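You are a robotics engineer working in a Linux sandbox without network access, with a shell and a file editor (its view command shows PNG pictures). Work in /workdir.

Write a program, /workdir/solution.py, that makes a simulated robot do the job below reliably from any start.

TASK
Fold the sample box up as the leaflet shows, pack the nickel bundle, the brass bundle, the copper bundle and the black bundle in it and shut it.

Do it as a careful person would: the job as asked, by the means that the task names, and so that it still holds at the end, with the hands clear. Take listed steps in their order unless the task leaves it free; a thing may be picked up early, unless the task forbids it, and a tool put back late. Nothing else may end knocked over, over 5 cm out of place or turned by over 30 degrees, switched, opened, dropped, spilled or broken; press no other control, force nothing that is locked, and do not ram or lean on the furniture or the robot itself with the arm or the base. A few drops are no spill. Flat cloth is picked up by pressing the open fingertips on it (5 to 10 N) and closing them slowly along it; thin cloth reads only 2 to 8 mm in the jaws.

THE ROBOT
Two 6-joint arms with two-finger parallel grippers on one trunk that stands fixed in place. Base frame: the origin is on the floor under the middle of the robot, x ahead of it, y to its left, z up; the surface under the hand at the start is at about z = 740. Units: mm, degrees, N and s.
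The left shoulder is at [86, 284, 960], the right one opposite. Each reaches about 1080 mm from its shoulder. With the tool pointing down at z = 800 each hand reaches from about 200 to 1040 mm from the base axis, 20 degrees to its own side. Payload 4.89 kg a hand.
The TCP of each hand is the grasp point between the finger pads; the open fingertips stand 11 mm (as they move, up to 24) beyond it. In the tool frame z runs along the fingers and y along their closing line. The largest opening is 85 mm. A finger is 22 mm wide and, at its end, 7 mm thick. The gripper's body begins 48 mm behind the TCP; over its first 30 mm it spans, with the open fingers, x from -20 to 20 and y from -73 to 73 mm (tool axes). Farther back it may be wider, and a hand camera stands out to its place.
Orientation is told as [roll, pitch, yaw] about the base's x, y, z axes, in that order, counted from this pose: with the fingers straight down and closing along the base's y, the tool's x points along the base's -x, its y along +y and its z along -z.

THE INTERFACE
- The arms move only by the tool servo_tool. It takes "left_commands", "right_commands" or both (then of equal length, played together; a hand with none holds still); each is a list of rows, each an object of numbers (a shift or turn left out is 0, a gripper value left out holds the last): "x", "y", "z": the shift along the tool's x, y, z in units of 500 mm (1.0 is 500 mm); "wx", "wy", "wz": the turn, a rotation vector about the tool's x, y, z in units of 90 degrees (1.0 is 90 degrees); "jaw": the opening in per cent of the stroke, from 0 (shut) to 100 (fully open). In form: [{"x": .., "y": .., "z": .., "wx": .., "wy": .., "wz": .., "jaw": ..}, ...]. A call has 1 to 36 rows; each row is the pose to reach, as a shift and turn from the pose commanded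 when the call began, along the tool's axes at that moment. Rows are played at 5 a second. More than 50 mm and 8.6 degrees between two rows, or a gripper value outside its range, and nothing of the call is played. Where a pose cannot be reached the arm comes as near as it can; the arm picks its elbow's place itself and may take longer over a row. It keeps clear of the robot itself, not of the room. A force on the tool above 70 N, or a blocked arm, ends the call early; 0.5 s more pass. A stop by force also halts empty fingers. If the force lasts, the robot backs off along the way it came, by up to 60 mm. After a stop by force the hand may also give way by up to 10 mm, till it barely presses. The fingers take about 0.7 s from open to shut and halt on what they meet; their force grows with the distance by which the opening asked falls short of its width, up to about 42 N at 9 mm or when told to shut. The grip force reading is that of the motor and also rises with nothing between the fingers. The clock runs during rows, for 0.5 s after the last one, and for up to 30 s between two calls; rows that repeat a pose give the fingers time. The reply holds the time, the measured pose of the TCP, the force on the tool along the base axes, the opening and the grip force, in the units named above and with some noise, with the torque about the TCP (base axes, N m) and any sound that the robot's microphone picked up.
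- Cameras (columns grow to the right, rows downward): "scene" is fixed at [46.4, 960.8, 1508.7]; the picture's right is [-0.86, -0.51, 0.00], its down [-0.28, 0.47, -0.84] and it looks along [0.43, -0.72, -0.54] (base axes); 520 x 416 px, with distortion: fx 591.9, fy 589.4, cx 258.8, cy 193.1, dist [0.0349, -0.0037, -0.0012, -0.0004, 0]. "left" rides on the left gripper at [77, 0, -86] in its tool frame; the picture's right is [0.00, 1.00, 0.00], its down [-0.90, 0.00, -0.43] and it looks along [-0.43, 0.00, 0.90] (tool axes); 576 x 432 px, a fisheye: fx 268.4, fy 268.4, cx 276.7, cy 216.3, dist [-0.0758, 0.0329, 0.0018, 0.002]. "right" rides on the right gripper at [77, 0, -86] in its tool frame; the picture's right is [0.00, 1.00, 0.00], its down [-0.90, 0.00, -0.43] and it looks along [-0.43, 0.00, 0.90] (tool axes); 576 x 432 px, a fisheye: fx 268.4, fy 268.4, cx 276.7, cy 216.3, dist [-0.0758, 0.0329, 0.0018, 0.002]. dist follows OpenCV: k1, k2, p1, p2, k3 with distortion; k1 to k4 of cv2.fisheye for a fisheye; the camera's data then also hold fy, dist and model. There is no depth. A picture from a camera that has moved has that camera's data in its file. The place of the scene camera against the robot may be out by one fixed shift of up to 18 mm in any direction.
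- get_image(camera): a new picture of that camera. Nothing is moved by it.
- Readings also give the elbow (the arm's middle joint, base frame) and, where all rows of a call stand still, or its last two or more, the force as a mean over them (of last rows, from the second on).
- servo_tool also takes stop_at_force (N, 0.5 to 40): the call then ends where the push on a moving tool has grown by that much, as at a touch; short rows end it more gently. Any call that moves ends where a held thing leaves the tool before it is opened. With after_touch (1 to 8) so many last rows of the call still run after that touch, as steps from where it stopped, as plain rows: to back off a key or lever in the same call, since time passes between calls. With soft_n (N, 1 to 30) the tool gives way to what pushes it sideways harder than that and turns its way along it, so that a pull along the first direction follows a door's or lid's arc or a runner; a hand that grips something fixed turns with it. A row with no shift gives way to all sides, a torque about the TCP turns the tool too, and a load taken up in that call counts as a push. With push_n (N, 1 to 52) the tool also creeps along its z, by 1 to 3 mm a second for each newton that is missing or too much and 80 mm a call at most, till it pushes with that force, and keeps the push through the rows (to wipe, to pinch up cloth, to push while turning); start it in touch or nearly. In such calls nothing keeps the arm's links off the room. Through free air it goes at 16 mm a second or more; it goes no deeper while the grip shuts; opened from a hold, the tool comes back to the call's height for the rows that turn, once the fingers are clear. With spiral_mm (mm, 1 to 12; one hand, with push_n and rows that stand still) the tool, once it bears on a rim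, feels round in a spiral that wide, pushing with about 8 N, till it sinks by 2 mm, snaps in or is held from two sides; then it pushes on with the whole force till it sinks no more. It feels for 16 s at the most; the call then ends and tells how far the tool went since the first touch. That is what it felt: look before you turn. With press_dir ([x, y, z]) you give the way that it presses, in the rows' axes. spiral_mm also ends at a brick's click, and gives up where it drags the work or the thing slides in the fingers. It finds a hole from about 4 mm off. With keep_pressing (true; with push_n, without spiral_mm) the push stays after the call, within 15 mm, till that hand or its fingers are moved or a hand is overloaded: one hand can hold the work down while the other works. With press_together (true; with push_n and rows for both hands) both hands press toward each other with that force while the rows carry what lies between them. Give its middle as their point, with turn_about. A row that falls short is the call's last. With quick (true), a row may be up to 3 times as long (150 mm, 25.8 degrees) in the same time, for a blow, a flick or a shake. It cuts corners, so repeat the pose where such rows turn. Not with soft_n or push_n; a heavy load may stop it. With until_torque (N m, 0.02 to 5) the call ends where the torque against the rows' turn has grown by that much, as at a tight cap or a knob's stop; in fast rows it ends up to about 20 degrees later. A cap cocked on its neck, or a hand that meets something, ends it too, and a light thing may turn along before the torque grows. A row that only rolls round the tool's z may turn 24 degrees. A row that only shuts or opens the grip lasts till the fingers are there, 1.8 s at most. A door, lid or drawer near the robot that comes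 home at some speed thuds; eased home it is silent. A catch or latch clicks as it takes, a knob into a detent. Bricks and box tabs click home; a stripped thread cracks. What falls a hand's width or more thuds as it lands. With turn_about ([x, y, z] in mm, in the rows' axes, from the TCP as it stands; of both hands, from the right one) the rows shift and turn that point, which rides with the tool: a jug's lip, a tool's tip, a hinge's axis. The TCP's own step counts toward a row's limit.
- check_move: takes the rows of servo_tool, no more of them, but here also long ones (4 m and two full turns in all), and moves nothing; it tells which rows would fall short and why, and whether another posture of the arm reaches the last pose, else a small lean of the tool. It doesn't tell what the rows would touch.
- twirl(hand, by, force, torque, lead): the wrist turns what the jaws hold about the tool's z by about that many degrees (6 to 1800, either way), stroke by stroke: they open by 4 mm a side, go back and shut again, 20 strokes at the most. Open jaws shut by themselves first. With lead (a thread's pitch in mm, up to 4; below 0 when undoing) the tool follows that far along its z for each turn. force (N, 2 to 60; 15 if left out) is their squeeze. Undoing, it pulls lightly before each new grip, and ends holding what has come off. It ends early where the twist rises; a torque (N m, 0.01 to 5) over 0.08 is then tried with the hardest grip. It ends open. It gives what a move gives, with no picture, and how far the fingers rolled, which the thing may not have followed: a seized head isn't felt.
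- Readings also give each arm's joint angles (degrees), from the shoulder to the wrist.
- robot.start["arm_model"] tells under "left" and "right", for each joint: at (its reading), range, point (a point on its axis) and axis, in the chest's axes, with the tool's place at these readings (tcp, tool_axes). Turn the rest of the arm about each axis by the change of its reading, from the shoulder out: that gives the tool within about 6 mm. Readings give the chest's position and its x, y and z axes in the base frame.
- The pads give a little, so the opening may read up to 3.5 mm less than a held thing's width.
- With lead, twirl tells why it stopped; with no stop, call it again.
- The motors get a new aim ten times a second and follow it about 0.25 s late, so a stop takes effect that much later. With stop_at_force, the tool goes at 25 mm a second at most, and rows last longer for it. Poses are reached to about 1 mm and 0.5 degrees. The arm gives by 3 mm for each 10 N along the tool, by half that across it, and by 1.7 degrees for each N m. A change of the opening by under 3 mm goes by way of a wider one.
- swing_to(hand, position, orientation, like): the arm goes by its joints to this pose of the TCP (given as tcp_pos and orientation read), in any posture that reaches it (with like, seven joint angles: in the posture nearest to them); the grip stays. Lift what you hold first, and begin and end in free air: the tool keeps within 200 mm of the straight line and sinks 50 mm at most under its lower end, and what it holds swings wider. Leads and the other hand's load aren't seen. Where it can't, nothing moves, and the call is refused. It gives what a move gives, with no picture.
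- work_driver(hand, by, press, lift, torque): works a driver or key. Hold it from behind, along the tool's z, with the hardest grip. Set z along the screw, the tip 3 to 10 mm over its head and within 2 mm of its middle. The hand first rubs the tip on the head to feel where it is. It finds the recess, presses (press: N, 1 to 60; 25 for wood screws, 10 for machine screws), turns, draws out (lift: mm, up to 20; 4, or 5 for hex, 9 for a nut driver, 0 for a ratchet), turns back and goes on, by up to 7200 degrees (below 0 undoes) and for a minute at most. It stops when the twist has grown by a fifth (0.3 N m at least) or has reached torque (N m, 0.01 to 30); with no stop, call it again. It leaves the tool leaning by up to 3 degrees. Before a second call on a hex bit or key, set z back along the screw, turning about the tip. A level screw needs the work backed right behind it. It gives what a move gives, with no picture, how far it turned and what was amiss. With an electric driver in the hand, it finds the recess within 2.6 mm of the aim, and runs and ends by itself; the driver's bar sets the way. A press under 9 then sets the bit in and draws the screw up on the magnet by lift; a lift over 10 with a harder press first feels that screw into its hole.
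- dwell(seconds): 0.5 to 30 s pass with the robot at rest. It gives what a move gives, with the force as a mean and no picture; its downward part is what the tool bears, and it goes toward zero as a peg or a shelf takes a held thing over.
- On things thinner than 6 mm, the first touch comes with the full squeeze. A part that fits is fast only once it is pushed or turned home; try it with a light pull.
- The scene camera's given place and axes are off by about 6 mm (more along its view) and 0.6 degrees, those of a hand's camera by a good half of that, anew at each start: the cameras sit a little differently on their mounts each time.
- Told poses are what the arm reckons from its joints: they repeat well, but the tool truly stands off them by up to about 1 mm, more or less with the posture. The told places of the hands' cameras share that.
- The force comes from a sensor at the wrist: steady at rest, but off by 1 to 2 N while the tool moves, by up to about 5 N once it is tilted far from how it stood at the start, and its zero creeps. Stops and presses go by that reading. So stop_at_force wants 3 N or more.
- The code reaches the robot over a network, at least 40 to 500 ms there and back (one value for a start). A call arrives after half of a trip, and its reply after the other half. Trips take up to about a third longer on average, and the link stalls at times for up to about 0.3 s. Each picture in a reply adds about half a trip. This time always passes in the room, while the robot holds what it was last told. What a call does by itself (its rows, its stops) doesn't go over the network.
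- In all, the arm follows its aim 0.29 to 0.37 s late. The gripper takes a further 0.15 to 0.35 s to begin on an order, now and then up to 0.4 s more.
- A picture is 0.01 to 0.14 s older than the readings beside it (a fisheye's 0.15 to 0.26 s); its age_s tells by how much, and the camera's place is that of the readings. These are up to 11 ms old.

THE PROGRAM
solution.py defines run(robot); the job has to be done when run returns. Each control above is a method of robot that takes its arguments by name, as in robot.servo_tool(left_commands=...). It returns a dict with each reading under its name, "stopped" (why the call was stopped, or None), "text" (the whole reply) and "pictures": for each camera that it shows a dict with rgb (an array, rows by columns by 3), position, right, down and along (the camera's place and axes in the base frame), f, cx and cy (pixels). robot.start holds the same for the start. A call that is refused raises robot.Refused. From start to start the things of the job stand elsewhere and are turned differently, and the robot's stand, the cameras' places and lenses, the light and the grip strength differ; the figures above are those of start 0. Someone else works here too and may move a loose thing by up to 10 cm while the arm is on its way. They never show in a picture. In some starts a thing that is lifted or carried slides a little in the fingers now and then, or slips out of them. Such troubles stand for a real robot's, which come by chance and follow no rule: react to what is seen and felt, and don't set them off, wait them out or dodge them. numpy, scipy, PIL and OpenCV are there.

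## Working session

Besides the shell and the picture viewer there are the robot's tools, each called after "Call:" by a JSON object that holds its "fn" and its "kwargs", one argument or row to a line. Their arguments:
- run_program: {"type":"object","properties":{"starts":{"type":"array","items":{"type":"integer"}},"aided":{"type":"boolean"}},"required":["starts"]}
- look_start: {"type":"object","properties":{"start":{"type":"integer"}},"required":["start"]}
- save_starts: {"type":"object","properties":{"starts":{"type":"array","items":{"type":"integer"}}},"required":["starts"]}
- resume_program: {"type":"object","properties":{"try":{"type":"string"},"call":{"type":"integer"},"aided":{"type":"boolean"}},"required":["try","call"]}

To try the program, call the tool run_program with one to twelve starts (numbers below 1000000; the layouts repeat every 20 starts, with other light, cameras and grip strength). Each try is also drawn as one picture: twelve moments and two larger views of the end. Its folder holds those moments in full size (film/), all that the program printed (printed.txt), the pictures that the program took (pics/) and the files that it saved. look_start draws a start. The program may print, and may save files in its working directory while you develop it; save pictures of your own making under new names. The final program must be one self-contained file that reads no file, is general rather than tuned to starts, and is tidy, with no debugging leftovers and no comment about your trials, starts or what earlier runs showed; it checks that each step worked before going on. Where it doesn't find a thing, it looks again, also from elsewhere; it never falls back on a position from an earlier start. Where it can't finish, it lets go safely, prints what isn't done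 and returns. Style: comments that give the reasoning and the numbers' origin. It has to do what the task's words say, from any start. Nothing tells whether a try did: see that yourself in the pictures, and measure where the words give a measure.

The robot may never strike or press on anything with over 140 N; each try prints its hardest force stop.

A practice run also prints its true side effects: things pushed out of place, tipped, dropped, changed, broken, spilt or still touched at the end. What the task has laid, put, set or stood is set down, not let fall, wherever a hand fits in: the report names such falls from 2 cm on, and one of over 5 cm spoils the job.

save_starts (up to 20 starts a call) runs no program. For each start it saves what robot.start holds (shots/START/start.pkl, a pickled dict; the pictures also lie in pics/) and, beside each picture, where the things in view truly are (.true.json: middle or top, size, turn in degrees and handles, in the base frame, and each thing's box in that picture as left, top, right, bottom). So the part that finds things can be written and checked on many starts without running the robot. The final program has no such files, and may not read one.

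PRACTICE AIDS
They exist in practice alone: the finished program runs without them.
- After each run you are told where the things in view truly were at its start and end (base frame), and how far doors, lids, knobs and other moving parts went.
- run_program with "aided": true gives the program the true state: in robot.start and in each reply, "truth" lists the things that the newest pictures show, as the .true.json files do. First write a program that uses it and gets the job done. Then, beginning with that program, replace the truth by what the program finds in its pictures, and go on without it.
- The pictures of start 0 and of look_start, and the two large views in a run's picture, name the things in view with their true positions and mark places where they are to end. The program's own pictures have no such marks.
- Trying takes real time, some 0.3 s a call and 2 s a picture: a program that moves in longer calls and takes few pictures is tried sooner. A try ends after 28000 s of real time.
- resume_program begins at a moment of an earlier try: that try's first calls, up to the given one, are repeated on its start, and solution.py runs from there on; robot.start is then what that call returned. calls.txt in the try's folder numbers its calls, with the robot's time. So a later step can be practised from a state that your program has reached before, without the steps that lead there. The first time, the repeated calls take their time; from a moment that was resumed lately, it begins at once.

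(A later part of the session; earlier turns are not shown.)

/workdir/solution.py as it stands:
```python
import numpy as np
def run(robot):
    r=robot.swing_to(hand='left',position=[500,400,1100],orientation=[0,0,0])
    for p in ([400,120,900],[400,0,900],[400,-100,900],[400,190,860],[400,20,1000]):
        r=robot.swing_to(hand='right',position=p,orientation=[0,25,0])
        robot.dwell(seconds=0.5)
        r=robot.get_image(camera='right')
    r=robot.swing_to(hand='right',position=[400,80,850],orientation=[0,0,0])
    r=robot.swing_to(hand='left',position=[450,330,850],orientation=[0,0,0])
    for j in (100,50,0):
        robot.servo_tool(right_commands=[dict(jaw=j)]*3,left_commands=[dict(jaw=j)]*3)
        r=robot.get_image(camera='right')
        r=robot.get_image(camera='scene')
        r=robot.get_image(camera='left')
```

View /workdir/pics/t.png

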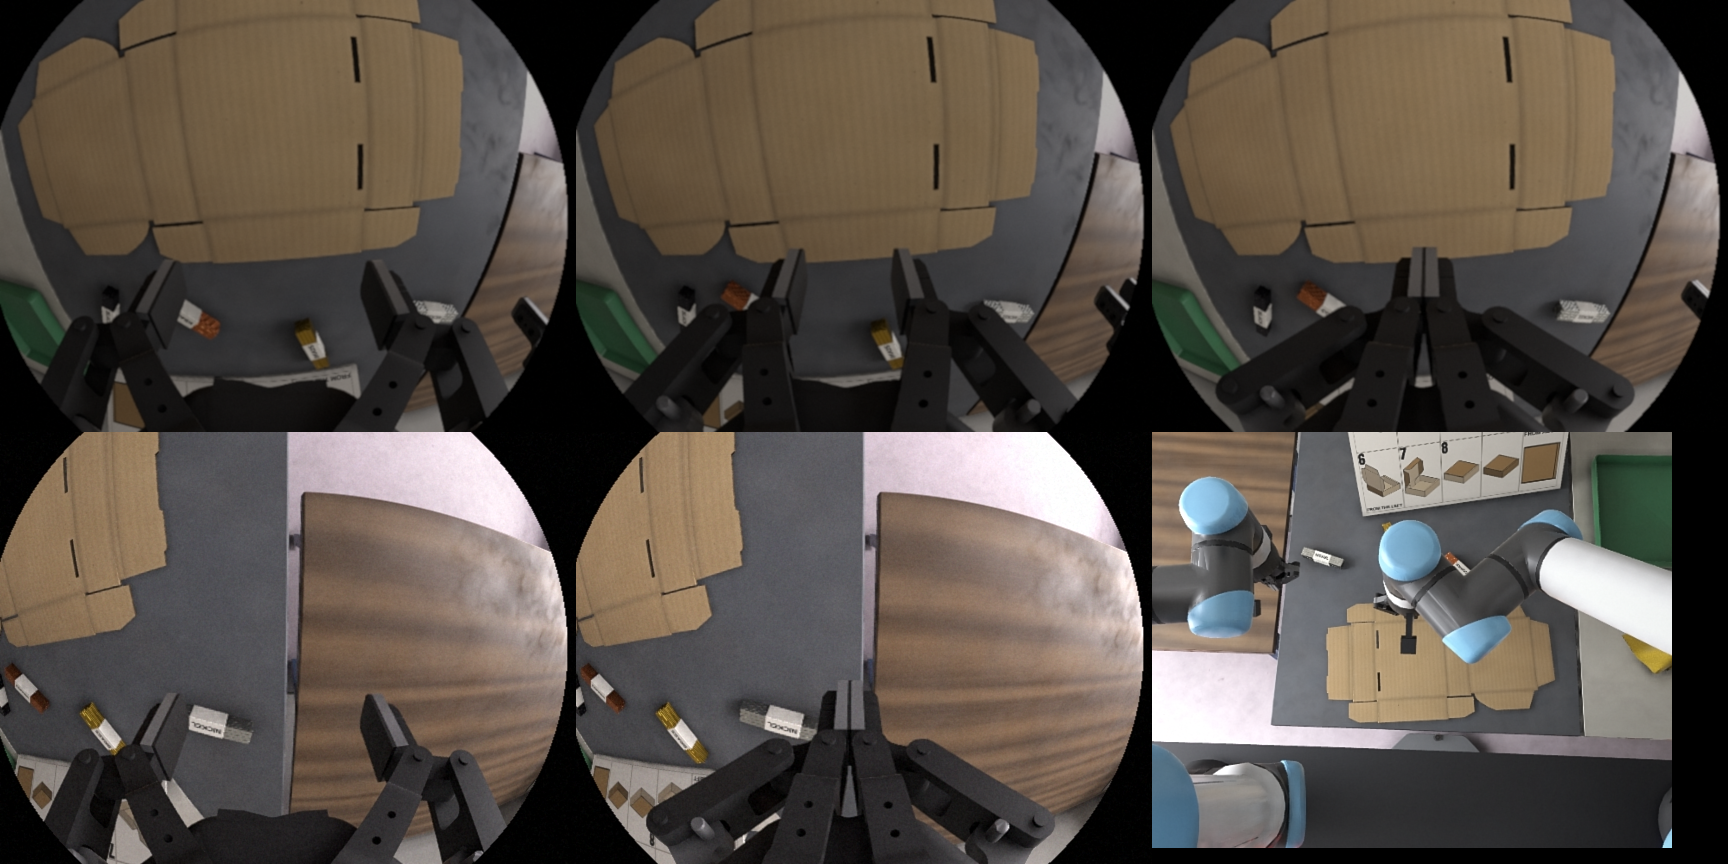

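```bash
mkdir -p /workdir/dev; cd /workdir/dev; cat > lib.py <<'E'
import numpy as np, json, pickle
from scipy.spatial.transform import Rotation as Rot
np.set_printoptions(precision=1,suppress=True,linewidth=200)
R0=np.diag([-1.,1.,-1.])
UP=np.array([0,0,1.])
def unit(v):
    v=np.asarray(v,float); return v/np.linalg.norm(v)
def rpy2R(o): return Rot.from_euler('xyz',o,degrees=True).as_matrix()@R0
def R2rpy(R): return Rot.from_matrix(R@R0).as_euler('xyz',degrees=True)
def rot(axis,deg): return Rot.from_rotvec(unit(axis)*np.radians(deg)).as_matrix()
def axes(z,x):
    z=unit(z); x=np.asarray(x,float); x=unit(x-z*(x@z)); return np.column_stack([x,np.cross(z,x),z])
def ang(A,B): return np.degrees(Rot.from_matrix(A.T@B).magnitude())
SHORT={'left side':'LS','right side':'RS','left front ear':'LFE','right front ear':'RFE','left back ear':'LBE','right back ear':'RBE','front wall':'FW','wall top':'WT','inner wall':'IW','back wall':'BW','lid':'LID','left lid wing':'LW','right lid wing':'RW','lid flap':'FLAP'}
class Rig:
    def __init__(s,robot):
        s.robot=robot; s.r=robot.start; s.n=0; s.T={}; s.quiet=False
        s.cmd={}
        s.take(robot.start)
        for h in('left','right'): s.sync(h)
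    def take(s,r):
        if 'time_s' in r: s.r=r
        s.new={}
        for t in r.get('truth',[]) or []: s.T[t['name']]=t; s.new[t['name']]=t
    def pose(s,h): return np.array(s.r[h+'_tcp_pos'],float),rpy2R(s.r[h+'_orientation'])
    def force(s,h): return np.array(s.r[h+'_contact_force'],float)
    def sync(s,h): s.cmd[h]=s.pose(h)
    def state(s):
        b=s.new.get('sample box')
        o='' if b is None else 'box %s y%.0f t%.0f '%(list(map(int,b['centre'])),b['yaw'],b['tilt'])
        return o+' '.join('%s=%.0f'%(v,s.new['sample box '+k]['now']) for k,v in SHORT.items() if 'sample box '+k in s.new)
    def log(s,tag,hs):
        if s.quiet: return
        o='#%d %s'%(s.n,tag)
        for h in hs:
            p,R=s.pose(h); o+=' | %s %s e%s F%s j%.0f'%(h[0].upper(),p,p-s.cmd[h][0],s.force(h),s.r[h+'_opening'])
        print(o,'|',s.state(),('STOP '+str(s.r['stopped'])) if s.r['stopped'] else '',' '.join(l for l in s.r['text'].split('\n') if 'sound' in l or 'hear' in l))
    def swing(s,h,p,R,**k):
        s.n+=1; s.take(s.robot.swing_to(hand=h,position=[float(v) for v in p],orientation=[float(v) for v in R2rpy(R)],**k)); s.cmd[h]=(np.array(p,float),R); s.log('swing',[h])
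    def row(s,h,p,R,jaw=None):
        pc,Rc=s.cmd[h]; d=Rc.T@(p-pc)/500; w=Rot.from_matrix(Rc.T@R).as_rotvec()/(np.pi/2)
        r=dict(zip(('x','y','z','wx','wy','wz'),map(float,np.r_[d,w])))
        if jaw is not None: r['jaw']=float(jaw)
        return r
    def line(s,a,b,step=25,turn=7,n=None):
        n=n or max(1,int(np.ceil(max(np.linalg.norm(b[0]-a[0])/step,ang(a[1],b[1])/turn))))
        w=Rot.from_matrix(a[1].T@b[1]).as_rotvec()
        return [(a[0]+(b[0]-a[0])*t,a[1]@Rot.from_rotvec(w*t).as_matrix())+tuple(b[2:]) for t in np.arange(1,n+1)/n]
    def play(s,paths,tag='',**k):
        n=max(map(len,paths.values())); paths={h:list(p)+[p[-1]]*(n-len(p)) for h,p in paths.items()}
        for i in range(0,n,36):
            s.n+=1
            s.take(s.robot.servo_tool(**{h+'_commands':[s.row(h,*w) for w in p[i:i+36]] for h,p in paths.items()},**k))
            for h,p in paths.items():
                s.cmd[h]=p[i:i+36][-1][:2]
            s.log(tag,['left','right'] if getattr(s,'both',0) else list(paths))
            if s.r['stopped']:
                for h in paths: s.sync(h)
                return False
        return True
    def go(s,h,*ws,step=25,turn=7,tag='go',**k):
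        path=[];a=s.cmd[h]
        for w in ws:
            w=(np.array(w[0],float),)+tuple(w[1:]); path+=s.line(a,w,step,turn); a=w
        return s.play({h:path},tag,**k)
    def jaw(s,h,j): return s.play({h:[s.cmd[h]+(j,)]},'jaw')
    def dwell(s,t,tag='dwell'):
        s.n+=1; s.take(s.robot.dwell(seconds=t)); s.log(tag,['left','right'])
    def look(s,c):
        s.n+=1; r=s.robot.get_image(camera=c); s.take(r); print('#%d look %s'%(s.n,c),s.state()); return r['pictures'][c]
    def check(s,h,p,R):
        s.n+=1; return s.robot.check_move(**{h+'_commands':[s.row(h,np.array(p,float),R)]})
    def frame(s):
        b=s.T['sample box']; s.o=np.array([b['centre'][0],b['centre'][1],740.]); s.B=rot(UP,b['yaw'])
    def P(s,*p): return s.o+s.B@np.array(p,float)
    def V(s,*v): return s.B@np.array(v,float)
E
cat > mk <<'E'
#!/bin/bash
cd /workdir/dev; cat lib.py "$@" > ../solution.py
E
chmod +x mk
cat > e1.py <<'E'
def run(robot):
    g=Rig(robot); g.frame()
    TIP=24
    def tip(p,R): return (p-R[:,2]*TIP,R)
    # table touch with shut fingers, right hand
    Rr=axes(-UP,g.V(0,1,0))
    g.play({'left':[g.cmd['left']+(0,)],'right':[g.cmd['right']+(0,)]})
    g.swing('right',*tip(g.P(-140,0,100),Rr))
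    g.go('right',tip(g.P(-140,0,8),Rr))
    g.go('right',tip(g.P(-140,0,-5),Rr),step=1,stop_at_force=3); print(g.r['text'])
    g.dwell(0.5)
    for i in range(6):
        g.go('right',(g.cmd['right'][0]+UP*0.5,Rr))
    g.go('right',tip(g.P(-140,0,10),Rr))
    Rl=axes(g.V(0,0.45,-1),g.V(0,-1,0))
    g.swing('left',*tip(g.P(0,-20,100),Rl))
    g.go('left',tip(g.P(0,-20,15),Rl))
    g.go('left',tip(g.P(0,-20,-5),Rl),step=2,stop_at_force=15); print(g.r['text'])
    g.dwell(0.5)
    g.look('scene');g.look('left');g.look('right')
    for x in (-120,-100,-80,-60,-40):
        print(x,g.check('right',*tip(g.P(x,0,20),Rr))['text'])
E
./mk e1.py
```

```text
(no output)
```

Call:
{"fn": "run_program", "kwargs": {
  "starts": [14],
  "aided": true
}}

```text
start 14: the program ran to its end; ended at 28 s after 24 calls; force stops 0; side effects: sample box is still touched; picture: runs/004_start14/film.png
truly, at the start (base frame, mm): sample box middle [409.0, 65.0, 741.0], turned -180.0 degrees; nickel bundle middle [597.0, 134.0, 749.0], turned 169.0 degrees; sample box inside top [409.0, 64.0, 743.0], turned -180.0 degrees; brass bundle middle [594.0, -41.0, 749.0], turned 129.0 degrees; copper bundle middle [669.0, -220.0, 749.0], turned 159.0 degrees; black bundle middle [597.0, -122.0, 749.0], turned 66.0 degrees; sample box left front ear middle [507.0, 158.0, 741.0], turned to -0.0 degrees (shut 90.0, open 0.0); box leaflet middle [825.0, -53.0, 873.0], turned -85.0 degrees; green tray middle [710.0, -510.0, 755.0], turned -90.0 degrees; sample box inner wall middle [409.0, 205.0, 741.0], turned to 0.0 degrees (shut 90.0, open 0.0); sample box left lid wing middle [497.0, -114.0, 741.0], turned to 0.0 degrees (shut 90.0, open 0.0); sample box left side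 middle [507.0, 65.0, 741.0], turned to 0.0 degrees (shut 90.0, open 0.0); sample box wall top middle [409.0, 181.0, 741.0], turned to -0.0 degrees (shut 90.0, open 0.0); sample box front wall middle [409.0, 156.0, 741.0], turned to -0.0 degrees (shut 90.0, open 0.0); sample box lid flap middle [409.0, -192.0, 741.0], turned to 0.0 degrees (shut 90.0, open 0.0); sample box left back ear middle [507.0, -25.0, 741.0], turned to 0.0 degrees (shut 90.0, open 0.0)
truly, at the end (base frame, mm): sample box middle [409.0, 65.0, 741.0], turned -180.0 degrees; nickel bundle middle [597.0, 134.0, 749.0], turned 169.0 degrees; sample box inside top [409.0, 64.0, 743.0], turned -180.0 degrees; brass bundle middle [594.0, -41.0, 749.0], turned 129.0 degrees; copper bundle middle [669.0, -220.0, 749.0], turned 159.0 degrees; black bundle middle [597.0, -122.0, 749.0], turned 66.0 degrees; sample box left side middle [507.0, 65.0, 742.0], turned to 0.0 degrees (shut 90.0, open 0.0); sample box front wall middle [409.0, 156.0, 742.0], turned to 0.0 degrees (shut 90.0, open 0.0); sample box wall top middle [409.0, 181.0, 742.0], turned to -0.0 degrees (shut 90.0, open 0.0); sample box left back ear middle [507.0, -25.0, 742.0], turned to 0.0 degrees (shut 90.0, open 0.0); sample box right side middle [311.0, 65.0, 742.0], turned to 0.0 degrees (shut 90.0, open 0.0); sample box left front ear middle [507.0, 158.0, 742.0], turned to 0.0 degrees (shut 90.0, open 0.0); sample box inner wall middle [409.0, 206.0, 742.0], turned to -0.0 degrees (shut 90.0, open 0.0); sample box right front ear middle [311.0, 158.0, 742.0], turned to 0.0 degrees (shut 90.0, open 0.0); sample box back wall middle [409.0, -25.0, 741.0], turned to 0.0 degrees (shut 90.0, open 0.0); sample box right back ear middle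 [311.0, -25.0, 742.0], turned to 0.0 degrees (shut 90.0, open 0.0)
truly, parts that move: sample box left front ear turns from 90 (shut) to 0 (open) degrees: -0 at the start, -0 to -0 on the way, 0 at the end; sample box inner wall turns from 90 (shut) to 0 (open) degrees: 0 at the start, 0 to 0 on the way, -0 at the end; sample box left lid wing turns from 90 (shut) to 0 (open) degrees: 0 at the start, 0 to 0 on the way, 0 at the end; sample box left side turns from 90 (shut) to 0 (open) degrees: 0 at the start, 0 to 0 on the way, 0 at the end; sample box wall top turns from 90 (shut) to 0 (open) degrees: -0 at the start, -0 to -0 on the way, -0 at the end; sample box front wall turns from 90 (shut) to 0 (open) degrees: -0 at the start, -0 to -0 on the way, 0 at the end; sample box lid flap turns from 90 (shut) to 0 (open) degrees: 0 at the start, 0 to 0 on the way, 0 at the end; sample box left back ear turns from 90 (shut) to 0 (open) degrees: 0 at the start, 0 to 0 on the way, 0 at the end
R [549.2  65.  766.5] e[ 0.1 -0.1  0. ] F[-0.1  0.   0. ] j0 | box [409, 65, 741] y-180 t0 LS=0 RS=0 LFE=-0 LBE=0 FW=-0 WT=-0 IW=0 BW=-0 LID=-0 LW=0  
#12 go | R [549.4  65.1 773.5] e[ 0.4  0.1 -0.5] F[-0.1 -0.3 -0.6] j0 | box [409, 65, 741] y-180 t0 LS=0 RS=0 LFE=-0 LBE=0 FW=-0 WT=-0 IW=0 BW=-0 LID=-0 LW=0  
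#13 swing | L [409.   94.8 862. ] e[ 0.  -0.   0.1] F[0.5 1.4 0.9] j0 | box [409, 65, 741] y-180 t0 LS=0 RS=0 LFE=-0 RFE=-0 LBE=0 FW=-0 WT=-0 IW=0 BW=-0 LW=0  
#14 go | L [408.2  94.9 776.5] e[-0.8  0.1 -0.4] F[0.4 0.4 0.3] j0 | box [409, 65, 741] y-180 t0 LS=0 RS=0 LFE=-0 RFE=-0 LBE=0 RBE=0 FW=-0 WT=-0 IW=0 BW=-0  
#15 go | L [408.8  95.3 769. ] e[-0.2  0.5 12.1] F[0.1 0.9 2.4] j0 | box [409, 65, 741] y-180 t0 LS=0 RS=0 LFE=0 RFE=0 LBE=0 RBE=0 FW=0 WT=-0 IW=-0 BW=0 STOP stopped in row 8 (left hand): the force on the tool changed by as much as was asked; the commanded pose now lies on the row's line, as far along as the tool got 
time_s: 24.1
left_tcp_pos: [408.8, 95.3, 769.0]
left_orientation: [-0.1, -24.2, -89.7]
left_contact_force: [0.1, 0.9, 2.4]
left_moment: [-0.1, 0.0, 0.0]
left_opening: 0.0
left_grasp_force: 22.3
left_joint angles: [14.1, 23.3, 0.0, 138.0, 167.5, 66.6, -74.4]
left_elbow: [221.0, 372.1, 1350.0]
right_tcp_pos: [549.3, 65.1, 773.7]
right_orientation: [0.0, -0.1, 89.9]
right_contact_force: [-0.1, 0.4, 0.1]
right_moment: [-0.06, -0.03, 0.0]
right_opening: 0.0
right_grasp_force: 23.1
right_joint angles: [33.5, 41.8, 0.0, 90.1, 131.9, 89.9, -56.4]
right_elbow: [292.1, -258.0, 1276.9]
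left joints allow a turn about the tool's z of: [100.0, -250.0]
chest position: [0.1, 0.1, 960.0]
chest axes: [[1.0, 0.0, 0.0], [0.0, 1.0, 0.0], [0.0, 0.0, 1.0]]
stopped in row 8 (left hand): the force on the tool changed by as much as was asked; the commanded pose now lies on the row's line, as far along as the tool got
#16 dwell | L [408.8  95.3 769.1] e[0.  0.  0.1] F[0.4 1.2 2.1] j0 | R [549.2  65.1 773.7] e[ 0.2  0.1 -0.3] F[-0.3 -0.2  0.1] j0 | box [409, 65, 741] y-180 t0 LS=0 RS=0 LFE=0 RFE=0 LBE=0 RBE=0 FW=0 WT=-0 IW=-0 BW=0  
#17 look scene box [409, 65, 741] y-180 t0 LS=0 RS=0 LFE=0 RFE=0 LBE=0 RBE=0 FW=0 WT=-0 IW=-0 BW=0
#18 look left box [409, 65, 741] y-180 t0 LS=0 RS=0 LFE=0 RFE=0 LBE=0 RBE=0 FW=0 WT=-0 IW=-0 BW=0
#19 look right box [409, 65, 741] y-180 t0 LS=0 RS=0 LFE=0 RFE=0 LBE=0 RBE=0 FW=0 WT=-0 IW=-0 BW=0
-120 every row is in reach
-100 every row is in reach
-80 every row is in reach
-60 every row is in reach
-40 every row is in reach
```

```bash
cd /workdir; grep -E '^#|stopped' runs/004_start14/printed.txt | cut -c1-110 | head -20
```

```text
#1  | L [686.6 311.6 983.4] e[ 0.3 -0.2  0.3] F[ 0.  -0.4 -0.3] j0 | R [ 657.  -294.1 1045.7] e[ 0.  -0.4  0.3
#2 swing | R [549.1  65.6 863.7] e[ 0.1  0.6 -0.3] F[-0.5 -0.4  0.3] j0 | box [409, 65, 741] y-180 t0 LS=0 RS=
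#3 go | R [549.1  65.2 772. ] e[0.1 0.2 0. ] F[-0.4 -0.3  0.1] j0 | box [409, 65, 741] y-180 t0 LS=0 RS=0 LFE=
#4 go | R [549.1  65.1 763.5] e[0.1 0.1 4.5] F[-0.4 -0.1  0.9] j0 | box [409, 65, 741] y-180 t0 LS=0 RS=0 LFE=
stopped in row 11 (right hand): the force on the tool changed by as much as was asked; the commanded pose now 
#5 dwell | L [686.6 311.6 983.4] e[ 0.3 -0.2  0.3] F[-0.1 -0.5  0.4] j0 | R [549.1  65.1 763.5] e[0. 0. 0.] F[
#6 go | R [549.1  65.1 763.5] e[ 0.   0.  -0.5] F[0.  0.1 0.2] j0 | box [409, 65, 741] y-180 t0 LS=0 RS=0 LFE=
#7 go | R [549.2  64.9 764.7] e[ 0.1 -0.2  0.2] F[ 0.1 -0.6 -0.1] j0 | box [409, 65, 741] y-180 t0 LS=0 RS=0 L
#8 go | R [549.2  64.9 764.6] e[ 0.1 -0.2 -0.4] F[-0.2 -0.3  0.4] j0 | box [409, 65, 741] y-180 t0 LS=0 RS=0 L
#9 go | R [549.3  65.2 765.6] e[0.2 0.1 0.1] F[0.  0.3 0.2] j0 | box [409, 65, 741] y-180 t0 LS=0 RS=0 LFE=-0 
#10 go | R [549.3  65.2 765.5] e[ 0.2  0.1 -0.5] F[ 0.  -0.1  0. ] j0 | box [409, 65, 741] y-180 t0 LS=0 RS=0 
#11 go | R [549.2  65.  766.5] e[ 0.1 -0.1  0. ] F[-0.1  0.   0. ] j0 | box [409, 65, 741] y-180 t0 LS=0 RS=0 
#12 go | R [549.4  65.1 773.5] e[ 0.4  0.1 -0.5] F[-0.1 -0.3 -0.6] j0 | box [409, 65, 741] y-180 t0 LS=0 RS=0 
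#13 swing | L [409.   94.8 862. ] e[ 0.  -0.   0.1] F[0.5 1.4 0.9] j0 | box [409, 65, 741] y-180 t0 LS=0 RS=0 
#14 go | L [408.2  94.9 776.5] e[-0.8  0.1 -0.4] F[0.4 0.4 0.3] j0 | box [409, 65, 741] y-180 t0 LS=0 RS=0 LFE
#15 go | L [408.8  95.3 769. ] e[-0.2  0.5 12.1] F[0.1 0.9 2.4] j0 | box [409, 65, 741] y-180 t0 LS=0 RS=0 LFE
stopped in row 8 (left hand): the force on the tool changed by as much as was asked; the commanded pose now li
#16 dwell | L [408.8  95.3 769.1] e[0.  0.  0.1] F[0.4 1.2 2.1] j0 | R [549.2  65.1 773.7] e[ 0.2  0.1 -0.3] F
#17 look scene box [409, 65, 741] y-180 t0 LS=0 RS=0 LFE=0 RFE=0 LBE=0 RBE=0 FW=0 WT=-0 IW=-0 BW=0
#18 look left box [409, 65, 741] y-180 t0 LS=0 RS=0 LFE=0 RFE=0 LBE=0 RBE=0 FW=0 WT=-0 IW=-0 BW=0
```

View /workdir/runs/004_start14/film.png

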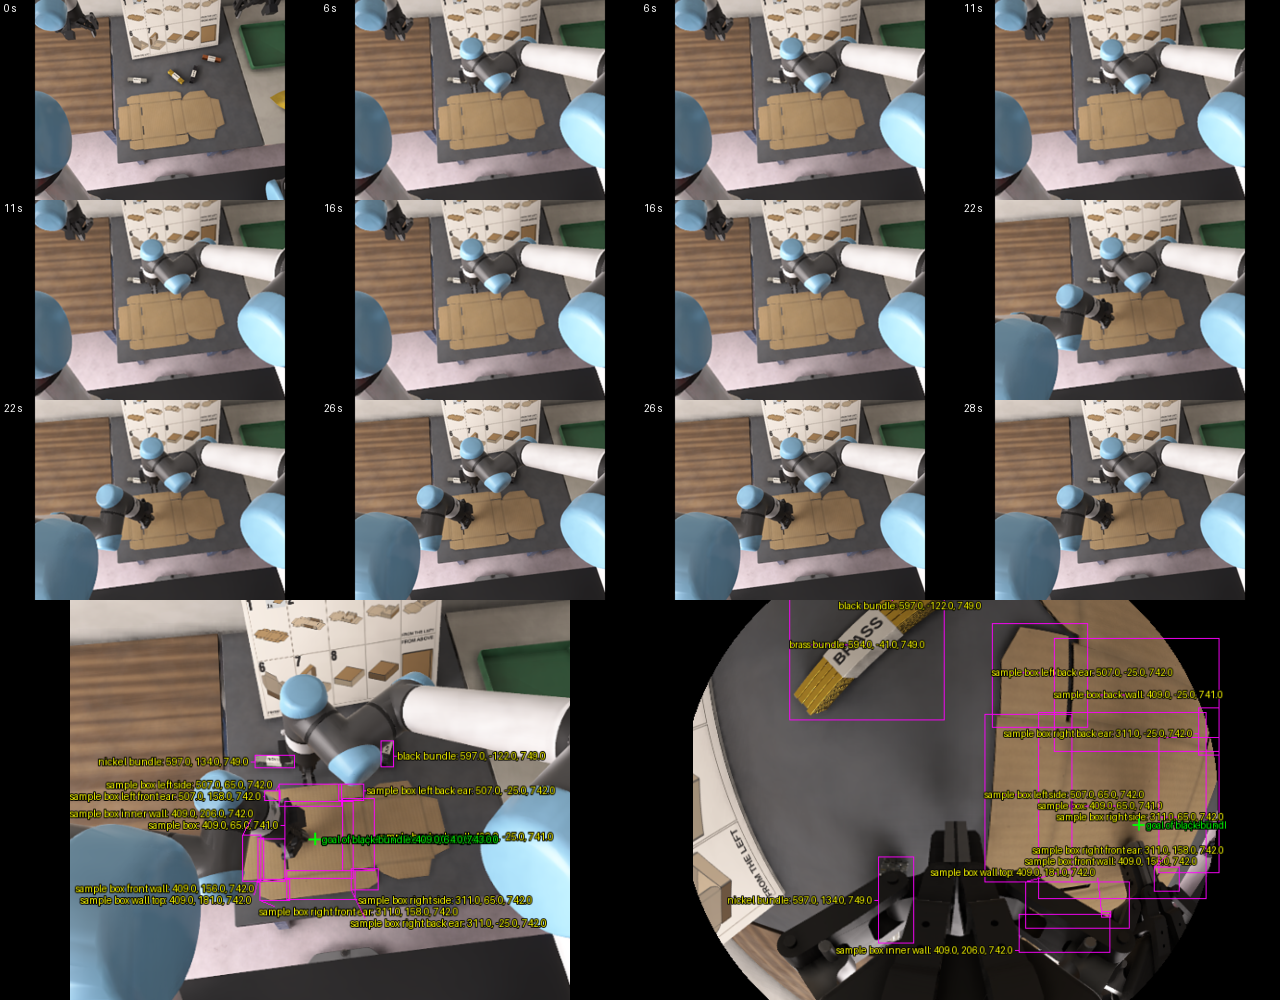

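```bash
cd /workdir/dev; sed -i 's/^R0=np.diag/_LOG=open("log.txt","w")\ndef print(*a):\n    _LOG.write(" ".join(map(str,a))+"\\n"); _LOG.flush()\nR0=np.diag/' lib.py
sed -i "s/('STOP '+str(s.r\['stopped'\]))/('STOP '+str(s.r['stopped'])[8:70])/" lib.py
cat > e2.py <<'E'
def run(robot):
    g=Rig(robot); g.frame()
    TIP=23.5
    def tip(p,R): return (p-R[:,2]*TIP,R)
    g.play({'left':[g.cmd['left']+(0,)],'right':[g.cmd['right']+(0,)]})
    Rl=axes(g.V(-0.1,0.45,-1),g.V(0,-1,0))
    g.swing('left',*tip(g.P(20,-20,100),Rl))
    g.go('left',tip(g.P(20,-20,15),Rl))
    g.go('left',tip(g.P(20,-20,2),Rl),step=2)
    Rr=axes(-UP,g.V(-1,0,0))
    g.swing('right',*tip(g.P(-140,20,100),Rr))
    g.go('right',tip(g.P(-140,20,8),Rr))
    g.go('right',tip(g.P(-140,20,0.7),Rr),step=2)
    g.both=1
    for x in (121,120,119,118): g.go('right',tip(g.P(-x-11,20,0.7),Rr),step=2)
    g.both=0
    for a in (4,8,15,25,35,45):
        t=np.radians(a); r=41.5
        g.go('right',tip(g.P(-76.5-r*np.cos(t)-11,20,0.7+r*np.sin(t)),Rr),step=2,tag='a%d'%a)
    g.look('scene'); g.look('left')
    g.go('right',tip(g.P(-145,20,35),Rr))
    g.dwell(2)
    for x in (100,90,80,70,60,50,45):
        g.go('right',tip(g.P(-145,20,35),Rr),tip(g.P(-140,20,5),Rr))
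        path=[]
        for xx in np.arange(124,x-1,-2.):
            h=np.sqrt(max(43.5**2-(xx-76.5)**2,0))
            path.append(tip(g.P(-xx-11,20,max(3,h-10)),Rr))
        g.play({'right':path},'push%d'%x)
        g.go('right',tip(g.P(-145,20,35),Rr),step=10,tag='rel')
        g.dwell(3)
    g.dwell(20)
E
./mk e2.py
cat > /workdir/L <<'E'
#!/bin/bash
d=$(ls -d /workdir/runs/*/ | sort | tail -1); echo $d; cat $d/log.txt $d/printed.txt
E
chmod +x /workdir/L
```

```text
(no output)
```

Call:
{"fn": "run_program", "kwargs": {
  "starts": [14],
  "aided": true
}}

```text
start 14: the program ran to its end; ended at 154 s after 52 calls; force stops 0; side effects: sample box is still touched; picture: runs/005_start14/film.png
truly, at the start (base frame, mm): sample box middle [409.0, 65.0, 741.0], turned -180.0 degrees; nickel bundle middle [597.0, 134.0, 749.0], turned 169.0 degrees; sample box inside top [409.0, 64.0, 743.0], turned -180.0 degrees; brass bundle middle [594.0, -41.0, 749.0], turned 129.0 degrees; copper bundle middle [669.0, -220.0, 749.0], turned 159.0 degrees; black bundle middle [597.0, -122.0, 749.0], turned 66.0 degrees; sample box left front ear middle [507.0, 158.0, 741.0], turned to -0.0 degrees (shut 90.0, open 0.0); box leaflet middle [825.0, -53.0, 873.0], turned -85.0 degrees; green tray middle [710.0, -510.0, 755.0], turned -90.0 degrees; sample box inner wall middle [409.0, 205.0, 741.0], turned to 0.0 degrees (shut 90.0, open 0.0); sample box left lid wing middle [497.0, -114.0, 741.0], turned to 0.0 degrees (shut 90.0, open 0.0); sample box left side middle [507.0, 65.0, 741.0], turned to 0.0 degrees (shut 90.0, open 0.0); sample box wall top middle [409.0, 181.0, 741.0], turned to -0.0 degrees (shut 90.0, open 0.0); sample box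 front wall middle [409.0, 156.0, 741.0], turned to -0.0 degrees (shut 90.0, open 0.0); sample box lid flap middle [409.0, -192.0, 741.0], turned to 0.0 degrees (shut 90.0, open 0.0); sample box left back ear middle [507.0, -25.0, 741.0], turned to 0.0 degrees (shut 90.0, open 0.0)
truly, at the end (base frame, mm): sample box middle [409.0, 65.0, 741.0], turned 180.0 degrees; nickel bundle middle [597.0, 134.0, 749.0], turned 169.0 degrees; sample box inside top [409.0, 63.0, 743.0], turned 180.0 degrees; brass bundle middle [594.0, -41.0, 749.0], turned 129.0 degrees; copper bundle middle [669.0, -220.0, 749.0], turned 159.0 degrees; black bundle middle [597.0, -122.0, 749.0], turned 66.0 degrees; sample box front wall middle [409.0, 156.0, 741.0], turned to 0.0 degrees (shut 90.0, open 0.0); sample box left side middle [507.0, 65.0, 741.0], turned to 0.0 degrees (shut 90.0, open 0.0); sample box right side middle [311.0, 65.0, 742.0], turned to 0.0 degrees (shut 90.0, open 0.0); sample box wall top middle [409.0, 181.0, 742.0], turned to -0.0 degrees (shut 90.0, open 0.0); sample box left back ear middle [507.0, -25.0, 742.0], turned to 0.0 degrees (shut 90.0, open 0.0); sample box right front ear middle [311.0, 158.0, 742.0], turned to 0.0 degrees (shut 90.0, open 0.0); sample box inner wall middle [409.0, 205.0, 742.0], turned to -0.0 degrees (shut 90.0, open 0.0); sample box back wall middle [409.0, -26.0, 741.0], turned to 0.0 degrees (shut 90.0, open 0.0); sample box left front ear middle [507.0, 158.0, 742.0], turned to 0.0 degrees (shut 90.0, open 0.0); sample box right back ear middle [311.0, -25.0, 742.0], turned to 0.0 degrees (shut 90.0, open 0.0)
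truly, parts that move: sample box left front ear turns from 90 (shut) to 0 (open) degrees: -0 at the start, -0 to -0 on the way, 0 at the end; sample box inner wall turns from 90 (shut) to 0 (open) degrees: 0 at the start, 0 to 0 on the way, -0 at the end; sample box left lid wing turns from 90 (shut) to 0 (open) degrees: 0 at the start, 0 to 0 on the way, 0 at the end; sample box left side turns from 90 (shut) to 0 (open) degrees: 0 at the start, 0 to 10.6 on the way, 0 at the end; sample box wall top turns from 90 (shut) to 0 (open) degrees: -0 at the start, -0 to -0 on the way, -0 at the end; sample box front wall turns from 90 (shut) to 0 (open) degrees: -0 at the start, -0 to -0 on the way, 0 at the end; sample box lid flap turns from 90 (shut) to 0 (open) degrees: 0 at the start, 0 to 0 on the way, 0 at the end; sample box left back ear turns from 90 (shut) to 0 (open) degrees: 0 at the start, 0 to 0 on the way, 0 at the end
```

```bash
cd /workdir; ./L | sed 's/ RS=.*//; s/ LFE=.*//' | cut -c1-170
```

```text
/workdir/runs/005_start14/
#1  | L [686.6 311.6 983.4] e[ 0.3 -0.2  0.3] F[ 0.  -0.4 -0.3] j0 | R [ 657.  -294.1 1045.7] e[ 0.  -0.4  0.3] F[-0.3  0.   0.3] j0 | box [409, 65, 741] y-180 t0 LS=0
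#2 swing | L [386.6  94.9 861.1] e[-0.3  0.3 -0.2] F[0.6 1.  0.2] j0 | box [409, 65, 741] y-180 t0 LS=0
#3 go | L [387.   94.7 776.2] e[ 0.1  0.1 -0.1] F[0.4 0.6 0.7] j0 | box [409, 65, 741] y-180 t0 LS=0
#4 go | L [386.7  94.7 768.5] e[-0.2  0.1  5.2] F[-1.8  0.4 15. ] j0 | box [409, 65, 741] y-180 t0 LS=0
#5 swing | R [549.1  45.4 863.9] e[0.1 0.4 0.4] F[-0.1 -0.4  0.1] j0 | box [409, 65, 741] y-180 t0 LS=0
#6 go | R [549.1  44.8 771.8] e[ 0.1 -0.2  0.3] F[-0.1  0.   0.4] j0 | box [409, 65, 741] y-180 t0 LS=0
#7 go | R [548.3  44.6 764.1] e[-0.7 -0.4 -0.1] F[-0.2 -0.4  0.4] j0 | box [409, 65, 741] y-180 t0 LS=0
#8 go | L [386.7  94.7 768.5] e[-0.2  0.1  5.2] F[-1.5  0.4 15. ] j0 | R [540.7  45.7 764.8] e[-0.3  0.7  0.6] F[ 0.  -0.6  0. ] j0 | box [409, 65, 741] y-180 t0 LS=0
#9 go | L [386.7  94.7 768.5] e[-0.2  0.1  5.2] F[-1.3  0.4 14.8] j0 | R [539.6  44.7 764.7] e[-0.4 -0.3  0.5] F[0.  0.1 0. ] j0 | box [409, 65, 741] y-180 t0 LS=0
#10 go | L [386.7  94.7 768.5] e[-0.2  0.1  5.2] F[-1.4  0.  15.2] j0 | R [538.8  44.5 764.1] e[-0.2 -0.5 -0.1] F[ 2.5 -0.4  1.1] j0 | box [409, 65, 741] y-180 t0 LS=-0
#11 go | L [386.7  94.7 768.5] e[-0.2  0.1  5.2] F[-1.4  0.5 15.5] j0 | R [538.7  44.5 764.2] e[ 0.7 -0.5  0. ] F[4.4 0.2 0. ] j0 | box [409, 65, 741] y-180 t0 LS=0
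#12 a4 | R [538.8  44.3 766.9] e[ 0.9 -0.7 -0.2] F[ 3.7  0.5 -1.4] j0 | box [409, 65, 741] y-180 t0 LS=4
#13 a8 | R [538.3  44.4 768.9] e[ 0.7 -0.6 -1.1] F[ 3.9  0.1 -1.9] j0 | box [409, 65, 741] y180 t0 LS=6
#14 a15 | R [537.5  44.8 774.2] e[ 0.9 -0.2 -0.7] F[ 5.2 -1.6 -1.8] j0 | box [409, 65, 741] y180 t0 LS=11
#15 a25 | R [533.5  45.  781.9] e[-0.6 -0.   0.2] F[ 0.  -0.1 -0.2] j0 | box [409, 65, 741] y180 t0 LS=0
#16 a35 | R [530.1  44.8 788. ] e[-0.4 -0.2 -0. ] F[ 0.6 -0.5 -0.2] j0 | box [409, 65, 741] y180 t0 LS=0
#17 a45 | R [525.9  45.5 793.7] e[0.1 0.5 0.2] F[-0.4 -0.2 -0.2] j0 | box [409, 65, 741] y180 t0 LS=0
#18 look scene box [409, 65, 741] y180 t0 LS=0
#19 look left box [409, 65, 741] y180 t0 LS=0
#20 go | R [554.   45.2 799. ] e[0.  0.2 0.5] F[ 0.  -0.2  0.3] j0 | box [409, 65, 741] y180 t0 LS=0
#21 dwell | L [386.7  94.6 768.5] e[-0.2 -0.   5.2] F[-1.8  0.2 15.1] j0 | R [553.9  45.3 799. ] e[-0.1  0.3  0.5] F[-0.5  0.   0. ] j0 | box [409, 65, 741] y180 t0 LS=0
#22 go | R [548.8  45.1 768.2] e[-0.2  0.1 -0.3] F[ 0.1 -0.1  0.4] j0 | box [409, 65, 741] y180 t0 LS=0
#23 push100 | R [519.6  44.8 790.6] e[-0.4 -0.2  0.5] F[0.1 0.  0.3] j0 | box [409, 65, 741] y180 t0 LS=0
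#24 rel | R [553.4  44.9 799. ] e[-0.6 -0.1  0.5] F[-0.4  0.1 -0.3] j0 | box [409, 65, 741] y180 t0 LS=0
#25 dwell | L [386.7  94.6 768.5] e[-0.2 -0.   5.2] F[-1.3  0.  15. ] j0 | R [553.3  45.1 799. ] e[-0.7  0.1  0.5] F[-0.8 -0.5 -0.3] j0 | box [409, 65, 741] y180 t0 LS=0
#26 go | R [548.7  44.9 769.1] e[-0.3 -0.1  0.6] F[-0.5  0.   0.7] j0 | box [409, 65, 741] y180 t0 LS=0
#27 push90 | R [509.7  45.5 795.1] e[-0.3  0.5  0.2] F[ 0.   0.  -0.1] j0 | box [409, 65, 741] y180 t0 LS=0
#28 rel | R [553.9  45.1 798.5] e[-0.1  0.1  0. ] F[-0.7 -0.4 -0.4] j0 | box [409, 65, 741] y180 t0 LS=0
#29 dwell | L [386.8  94.6 768.5] e[-0.1 -0.   5.2] F[-1.4  0.9 15.2] j0 | R [554.3  44.9 798.6] e[ 0.3 -0.1  0.1] F[-0.5  0.2 -0.3] j0 | box [409, 65, 741] y180 t0 LS=0
#30 go | R [548.5  44.6 768.5] e[-0.5 -0.4  0. ] F[ 0.2 -0.1  0.3] j0 | box [409, 65, 741] y180 t0 LS=0
#31 push80 | R [499.5  45.2 797.3] e[-0.5  0.2  0.4] F[ 0.7 -0.1 -0.1] j0 | box [409, 65, 741] y180 t0 LS=0
#32 rel | R [554.4  45.1 798.5] e[0.4 0.1 0. ] F[ 0.1 -0.4  0.1] j0 | box [409, 65, 741] y180 t0 LS=0
#33 dwell | L [386.9  94.6 768.5] e[ 0.  -0.   5.2] F[-1.3  0.5 15.2] j0 | R [554.1  45.  798.6] e[ 0.1 -0.   0.1] F[ 0.  -0.1  0.3] j0 | box [409, 65, 741] y180 t0 LS=0
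#34 go | R [548.6  45.6 768.9] e[-0.4  0.6  0.4] F[ 0.  -0.2  0.4] j0 | box [409, 65, 741] y180 t0 LS=0
#35 push70 | R [490.1  45.1 796.3] e[ 0.1  0.1 -0.2] F[-0.2  0.1  0.2] j0 | box [409, 65, 741] y180 t0 LS=0
#36 rel | R [553.9  44.6 798.6] e[-0.1 -0.4  0.1] F[-0.7 -0.3  0.7] j0 | box [409, 65, 741] y180 t0 LS=0
#37 dwell | L [386.9  94.6 768.5] e[ 0.  -0.   5.2] F[-0.9  0.3 14.9] j0 | R [553.8  44.8 798.7] e[-0.2 -0.2  0.2] F[-0.9 -0.2  0. ] j0 | box [409, 65, 741] y180 t0 LS=0
#38 go | R [549.3  45.  768.4] e[ 0.3 -0.  -0.1] F[-0.1  0.2  0.8] j0 | box [409, 65, 741] y180 t0 LS=0
#39 push60 | R [480.   44.9 794.1] e[ 0.  -0.1  0.4] F[0.  0.2 0.2] j0 | box [409, 65, 741] y180 t0 LS=0
#40 rel | R [553.5  44.7 798.8] e[-0.5 -0.3  0.3] F[-0.4  0.4  0.3] j0 | box [409, 65, 741] y180 t0 LS=0
#41 dwell | L [387.   94.7 768.5] e[0.1 0.1 5.2] F[-1.2  0.  15.1] j0 | R [553.8  44.7 798.5] e[-0.2 -0.3  0. ] F[-0.7  0.1  0.1] j0 | box [409, 65, 741] y180 t0 LS=0
#42 go | R [548.3  45.6 768.7] e[-0.7  0.6  0.2] F[-0.1 -0.3  0.3] j0 | box [409, 65, 741] y180 t0 LS=0
#43 push50 | R [474.   45.4 790.7] e[ 0.   0.4 -0. ] F[0.1 0.2 0.5] j0 | box [409, 65, 741] y180 t0 LS=0
#44 push50 | R [469.7  45.2 787.9] e[-0.3  0.2 -0.1] F[ 0.1 -0.2  0.1] j0 | box [409, 65, 741] y180 t0 LS=0
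#45 rel | R [553.8  45.2 798.5] e[-0.2  0.2  0. ] F[-0.7  0.1  0.1] j0 | box [409, 65, 741] y180 t0 LS=0
#46 dwell | L [387.   94.7 768.5] e[0.1 0.1 5.2] F[-1.1  0.2 14.8] j0 | R [553.7  45.3 798.5] e[-0.3  0.3  0. ] F[-0.4 -0.3 -0.3] j0 | box [409, 65, 741] y180 t0 LS=0
#47 go | R [549.1  45.1 768.4] e[ 0.1  0.1 -0.1] F[-0.1  0.2  0. ] j0 | box [409, 65, 741] y180 t0 LS=0
#48 push45 | R [474.   45.7 790.5] e[ 0.   0.7 -0.2] F[0.  0.  0.2] j0 | box [409, 65, 741] y180 t0 LS=0
#49 push45 | R [466.1  45.3 785. ] e[0.1 0.3 0.5] F[ 0.  -0.1  0.3] j0 | box [409, 65, 741] y180 t0 LS=0
#50 rel | R [553.6  45.1 798.8] e[-0.4  0.1  0.3] F[-0.7  0.   0. ] j0 | box [409, 65, 741] y180 t0 LS=0
#51 dwell | L [387.1  94.7 768.5] e[0.2 0.1 5.2] F[-0.4  0.1 14.8] j0 | R [554.1  44.9 798.8] e[ 0.1 -0.1  0.3] F[-0.3  0.3 -0.3] j0 | box [409, 65, 741] y180 t0 LS=0
#52 dwell | L [387.1  94.7 768.5] e[0.2 0.1 5.2] F[-0.4 -0.1 14.7] j0 | R [554.1  44.8 798.8] e[ 0.1 -0.2  0.3] F[-0.4  0.   0.4] j0 | box [409, 65, 741] y180 t0 LS=0
```

```bash
cd /workdir/dev; cat > e2.py <<'E'
def run(robot):
    g=Rig(robot); g.frame()
    TIP=23.5
    def tip(p,R): return (p-R[:,2]*TIP,R)
    g.play({'left':[g.cmd['left']+(0,)],'right':[g.cmd['right']+(0,)]})
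    Rl=axes(g.V(-0.1,0.45,-1),g.V(0,-1,0))
    g.swing('left',*tip(g.P(20,-20,100),Rl))
    g.go('left',tip(g.P(20,-20,15),Rl))
    g.go('left',tip(g.P(20,-20,0),Rl),step=2)
    Rr=axes(-UP,g.V(-1,0,0))
    g.swing('right',*tip(g.P(-140,20,100),Rr))
    g.go('right',tip(g.P(-135,20,8),Rr))
    g.go('right',tip(g.P(-135,20,-0.3),Rr),step=2)
    g.go('right',tip(g.P(-115.5-11,20,-0.3),Rr),step=2)
    for a in (6,12,20,28,36,45,55):
        t=np.radians(a); r=39
        g.go('right',tip(g.P(-76.5-r*np.cos(t)-11,20,-0.3+r*np.sin(t)),Rr),step=4,tag='a%d'%a)
    g.go('right',tip(g.P(-145,20,35),Rr))
    g.dwell(2)
    if g.T['sample box left side']['now']<5: return
    for x in (100,90,80,70,60,50,45):
        g.quiet=1
        g.go('right',tip(g.P(-145,20,35),Rr),tip(g.P(-140,20,5),Rr))
        g.quiet=0
        path=[]
        for xx in np.arange(124,x-1,-2.5):
            h=np.sqrt(max(43.5**2-(xx-76.5)**2,0))
            path.append(tip(g.P(-xx-11,20,max(3,h-15)),Rr))
        g.play({'right':path},'push%d'%x)
        g.go('right',tip(g.P(-145,20,35),Rr),step=10,tag='rel')
        g.dwell(3)
    g.dwell(20)
E
./mk e2.py
```

```text
(no output)
```

Call:
{"fn": "run_program", "kwargs": {
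  "starts": [14],
  "aided": true
}}

```text
start 14: the program ran to its end; ended at 140 s after 46 calls; force stops 0; side effects: sample box is still touched; picture: runs/006_start14/film.png
truly, at the start (base frame, mm): sample box middle [409.0, 65.0, 741.0], turned -180.0 degrees; nickel bundle middle [597.0, 134.0, 749.0], turned 169.0 degrees; sample box inside top [409.0, 64.0, 743.0], turned -180.0 degrees; brass bundle middle [594.0, -41.0, 749.0], turned 129.0 degrees; copper bundle middle [669.0, -220.0, 749.0], turned 159.0 degrees; black bundle middle [597.0, -122.0, 749.0], turned 66.0 degrees; sample box left front ear middle [507.0, 158.0, 741.0], turned to -0.0 degrees (shut 90.0, open 0.0); box leaflet middle [825.0, -53.0, 873.0], turned -85.0 degrees; green tray middle [710.0, -510.0, 755.0], turned -90.0 degrees; sample box inner wall middle [409.0, 205.0, 741.0], turned to 0.0 degrees (shut 90.0, open 0.0); sample box left lid wing middle [497.0, -114.0, 741.0], turned to 0.0 degrees (shut 90.0, open 0.0); sample box left side middle [507.0, 65.0, 741.0], turned to 0.0 degrees (shut 90.0, open 0.0); sample box wall top middle [409.0, 181.0, 741.0], turned to -0.0 degrees (shut 90.0, open 0.0); sample box front wall middle [409.0, 156.0, 741.0], turned to -0.0 degrees (shut 90.0, open 0.0); sample box lid flap middle [409.0, -192.0, 741.0], turned to 0.0 degrees (shut 90.0, open 0.0); sample box left back ear middle [507.0, -25.0, 741.0], turned to 0.0 degrees (shut 90.0, open 0.0)
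truly, at the end (base frame, mm): sample box middle [408.0, 65.0, 741.0], turned 179.0 degrees; nickel bundle middle [597.0, 134.0, 749.0], turned 169.0 degrees; sample box inside top [408.0, 63.0, 743.0], turned 179.0 degrees; brass bundle middle [594.0, -41.0, 749.0], turned 129.0 degrees; copper bundle middle [669.0, -220.0, 749.0], turned 159.0 degrees; black bundle middle [597.0, -122.0, 749.0], turned 66.0 degrees; sample box front wall middle [410.0, 156.0, 742.0], turned to 0.0 degrees (shut 90.0, open 0.0); sample box left side middle [489.0, 63.0, 763.0], turned to 76.5 degrees (shut 90.0, open 0.0); sample box right side middle [309.0, 67.0, 742.0], turned to 0.1 degrees (shut 90.0, open 0.0); sample box wall top middle [410.0, 180.0, 742.0], turned to -0.0 degrees (shut 90.0, open 0.0); sample box right front ear middle [312.0, 160.0, 742.0], turned to 0.0 degrees (shut 90.0, open 0.0); sample box left back ear middle [489.0, -27.0, 762.0], turned to -3.8 degrees (shut 90.0, open 0.0); sample box inner wall middle [411.0, 205.0, 742.0], turned to -0.0 degrees (shut 90.0, open 0.0); sample box left front ear middle [493.0, 156.0, 762.0], turned to -3.8 degrees (shut 90.0, open 0.0); sample box back wall middle [406.0, -26.0, 741.0], turned to 0.0 degrees (shut 90.0, open 0.0); sample box right back ear middle [308.0, -23.0, 742.0], turned to 0.1 degrees (shut 90.0, open 0.0)
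truly, parts that move: sample box left front ear turns from 90 (shut) to 0 (open) degrees: -0 at the start, -13.5 to -0 on the way, -3.8 at the end; sample box inner wall turns from 90 (shut) to 0 (open) degrees: 0 at the start, 0 to 0 on the way, -0 at the end; sample box left lid wing turns from 90 (shut) to 0 (open) degrees: 0 at the start, 0 to 0 on the way, 0 at the end; sample box left side turns from 90 (shut) to 0 (open) degrees: 0 at the start, 0 to 141.7 on the way, 76.5 at the end; sample box wall top turns from 90 (shut) to 0 (open) degrees: -0 at the start, -0 to -0 on the way, -0 at the end; sample box front wall turns from 90 (shut) to 0 (open) degrees: -0 at the start, -0 to -0 on the way, 0 at the end; sample box lid flap turns from 90 (shut) to 0 (open) degrees: 0 at the start, 0 to 0 on the way, 0 at the end; sample box left back ear turns from 90 (shut) to 0 (open) degrees: 0 at the start, -13.4 to 0 on the way, -3.8 at the end
```

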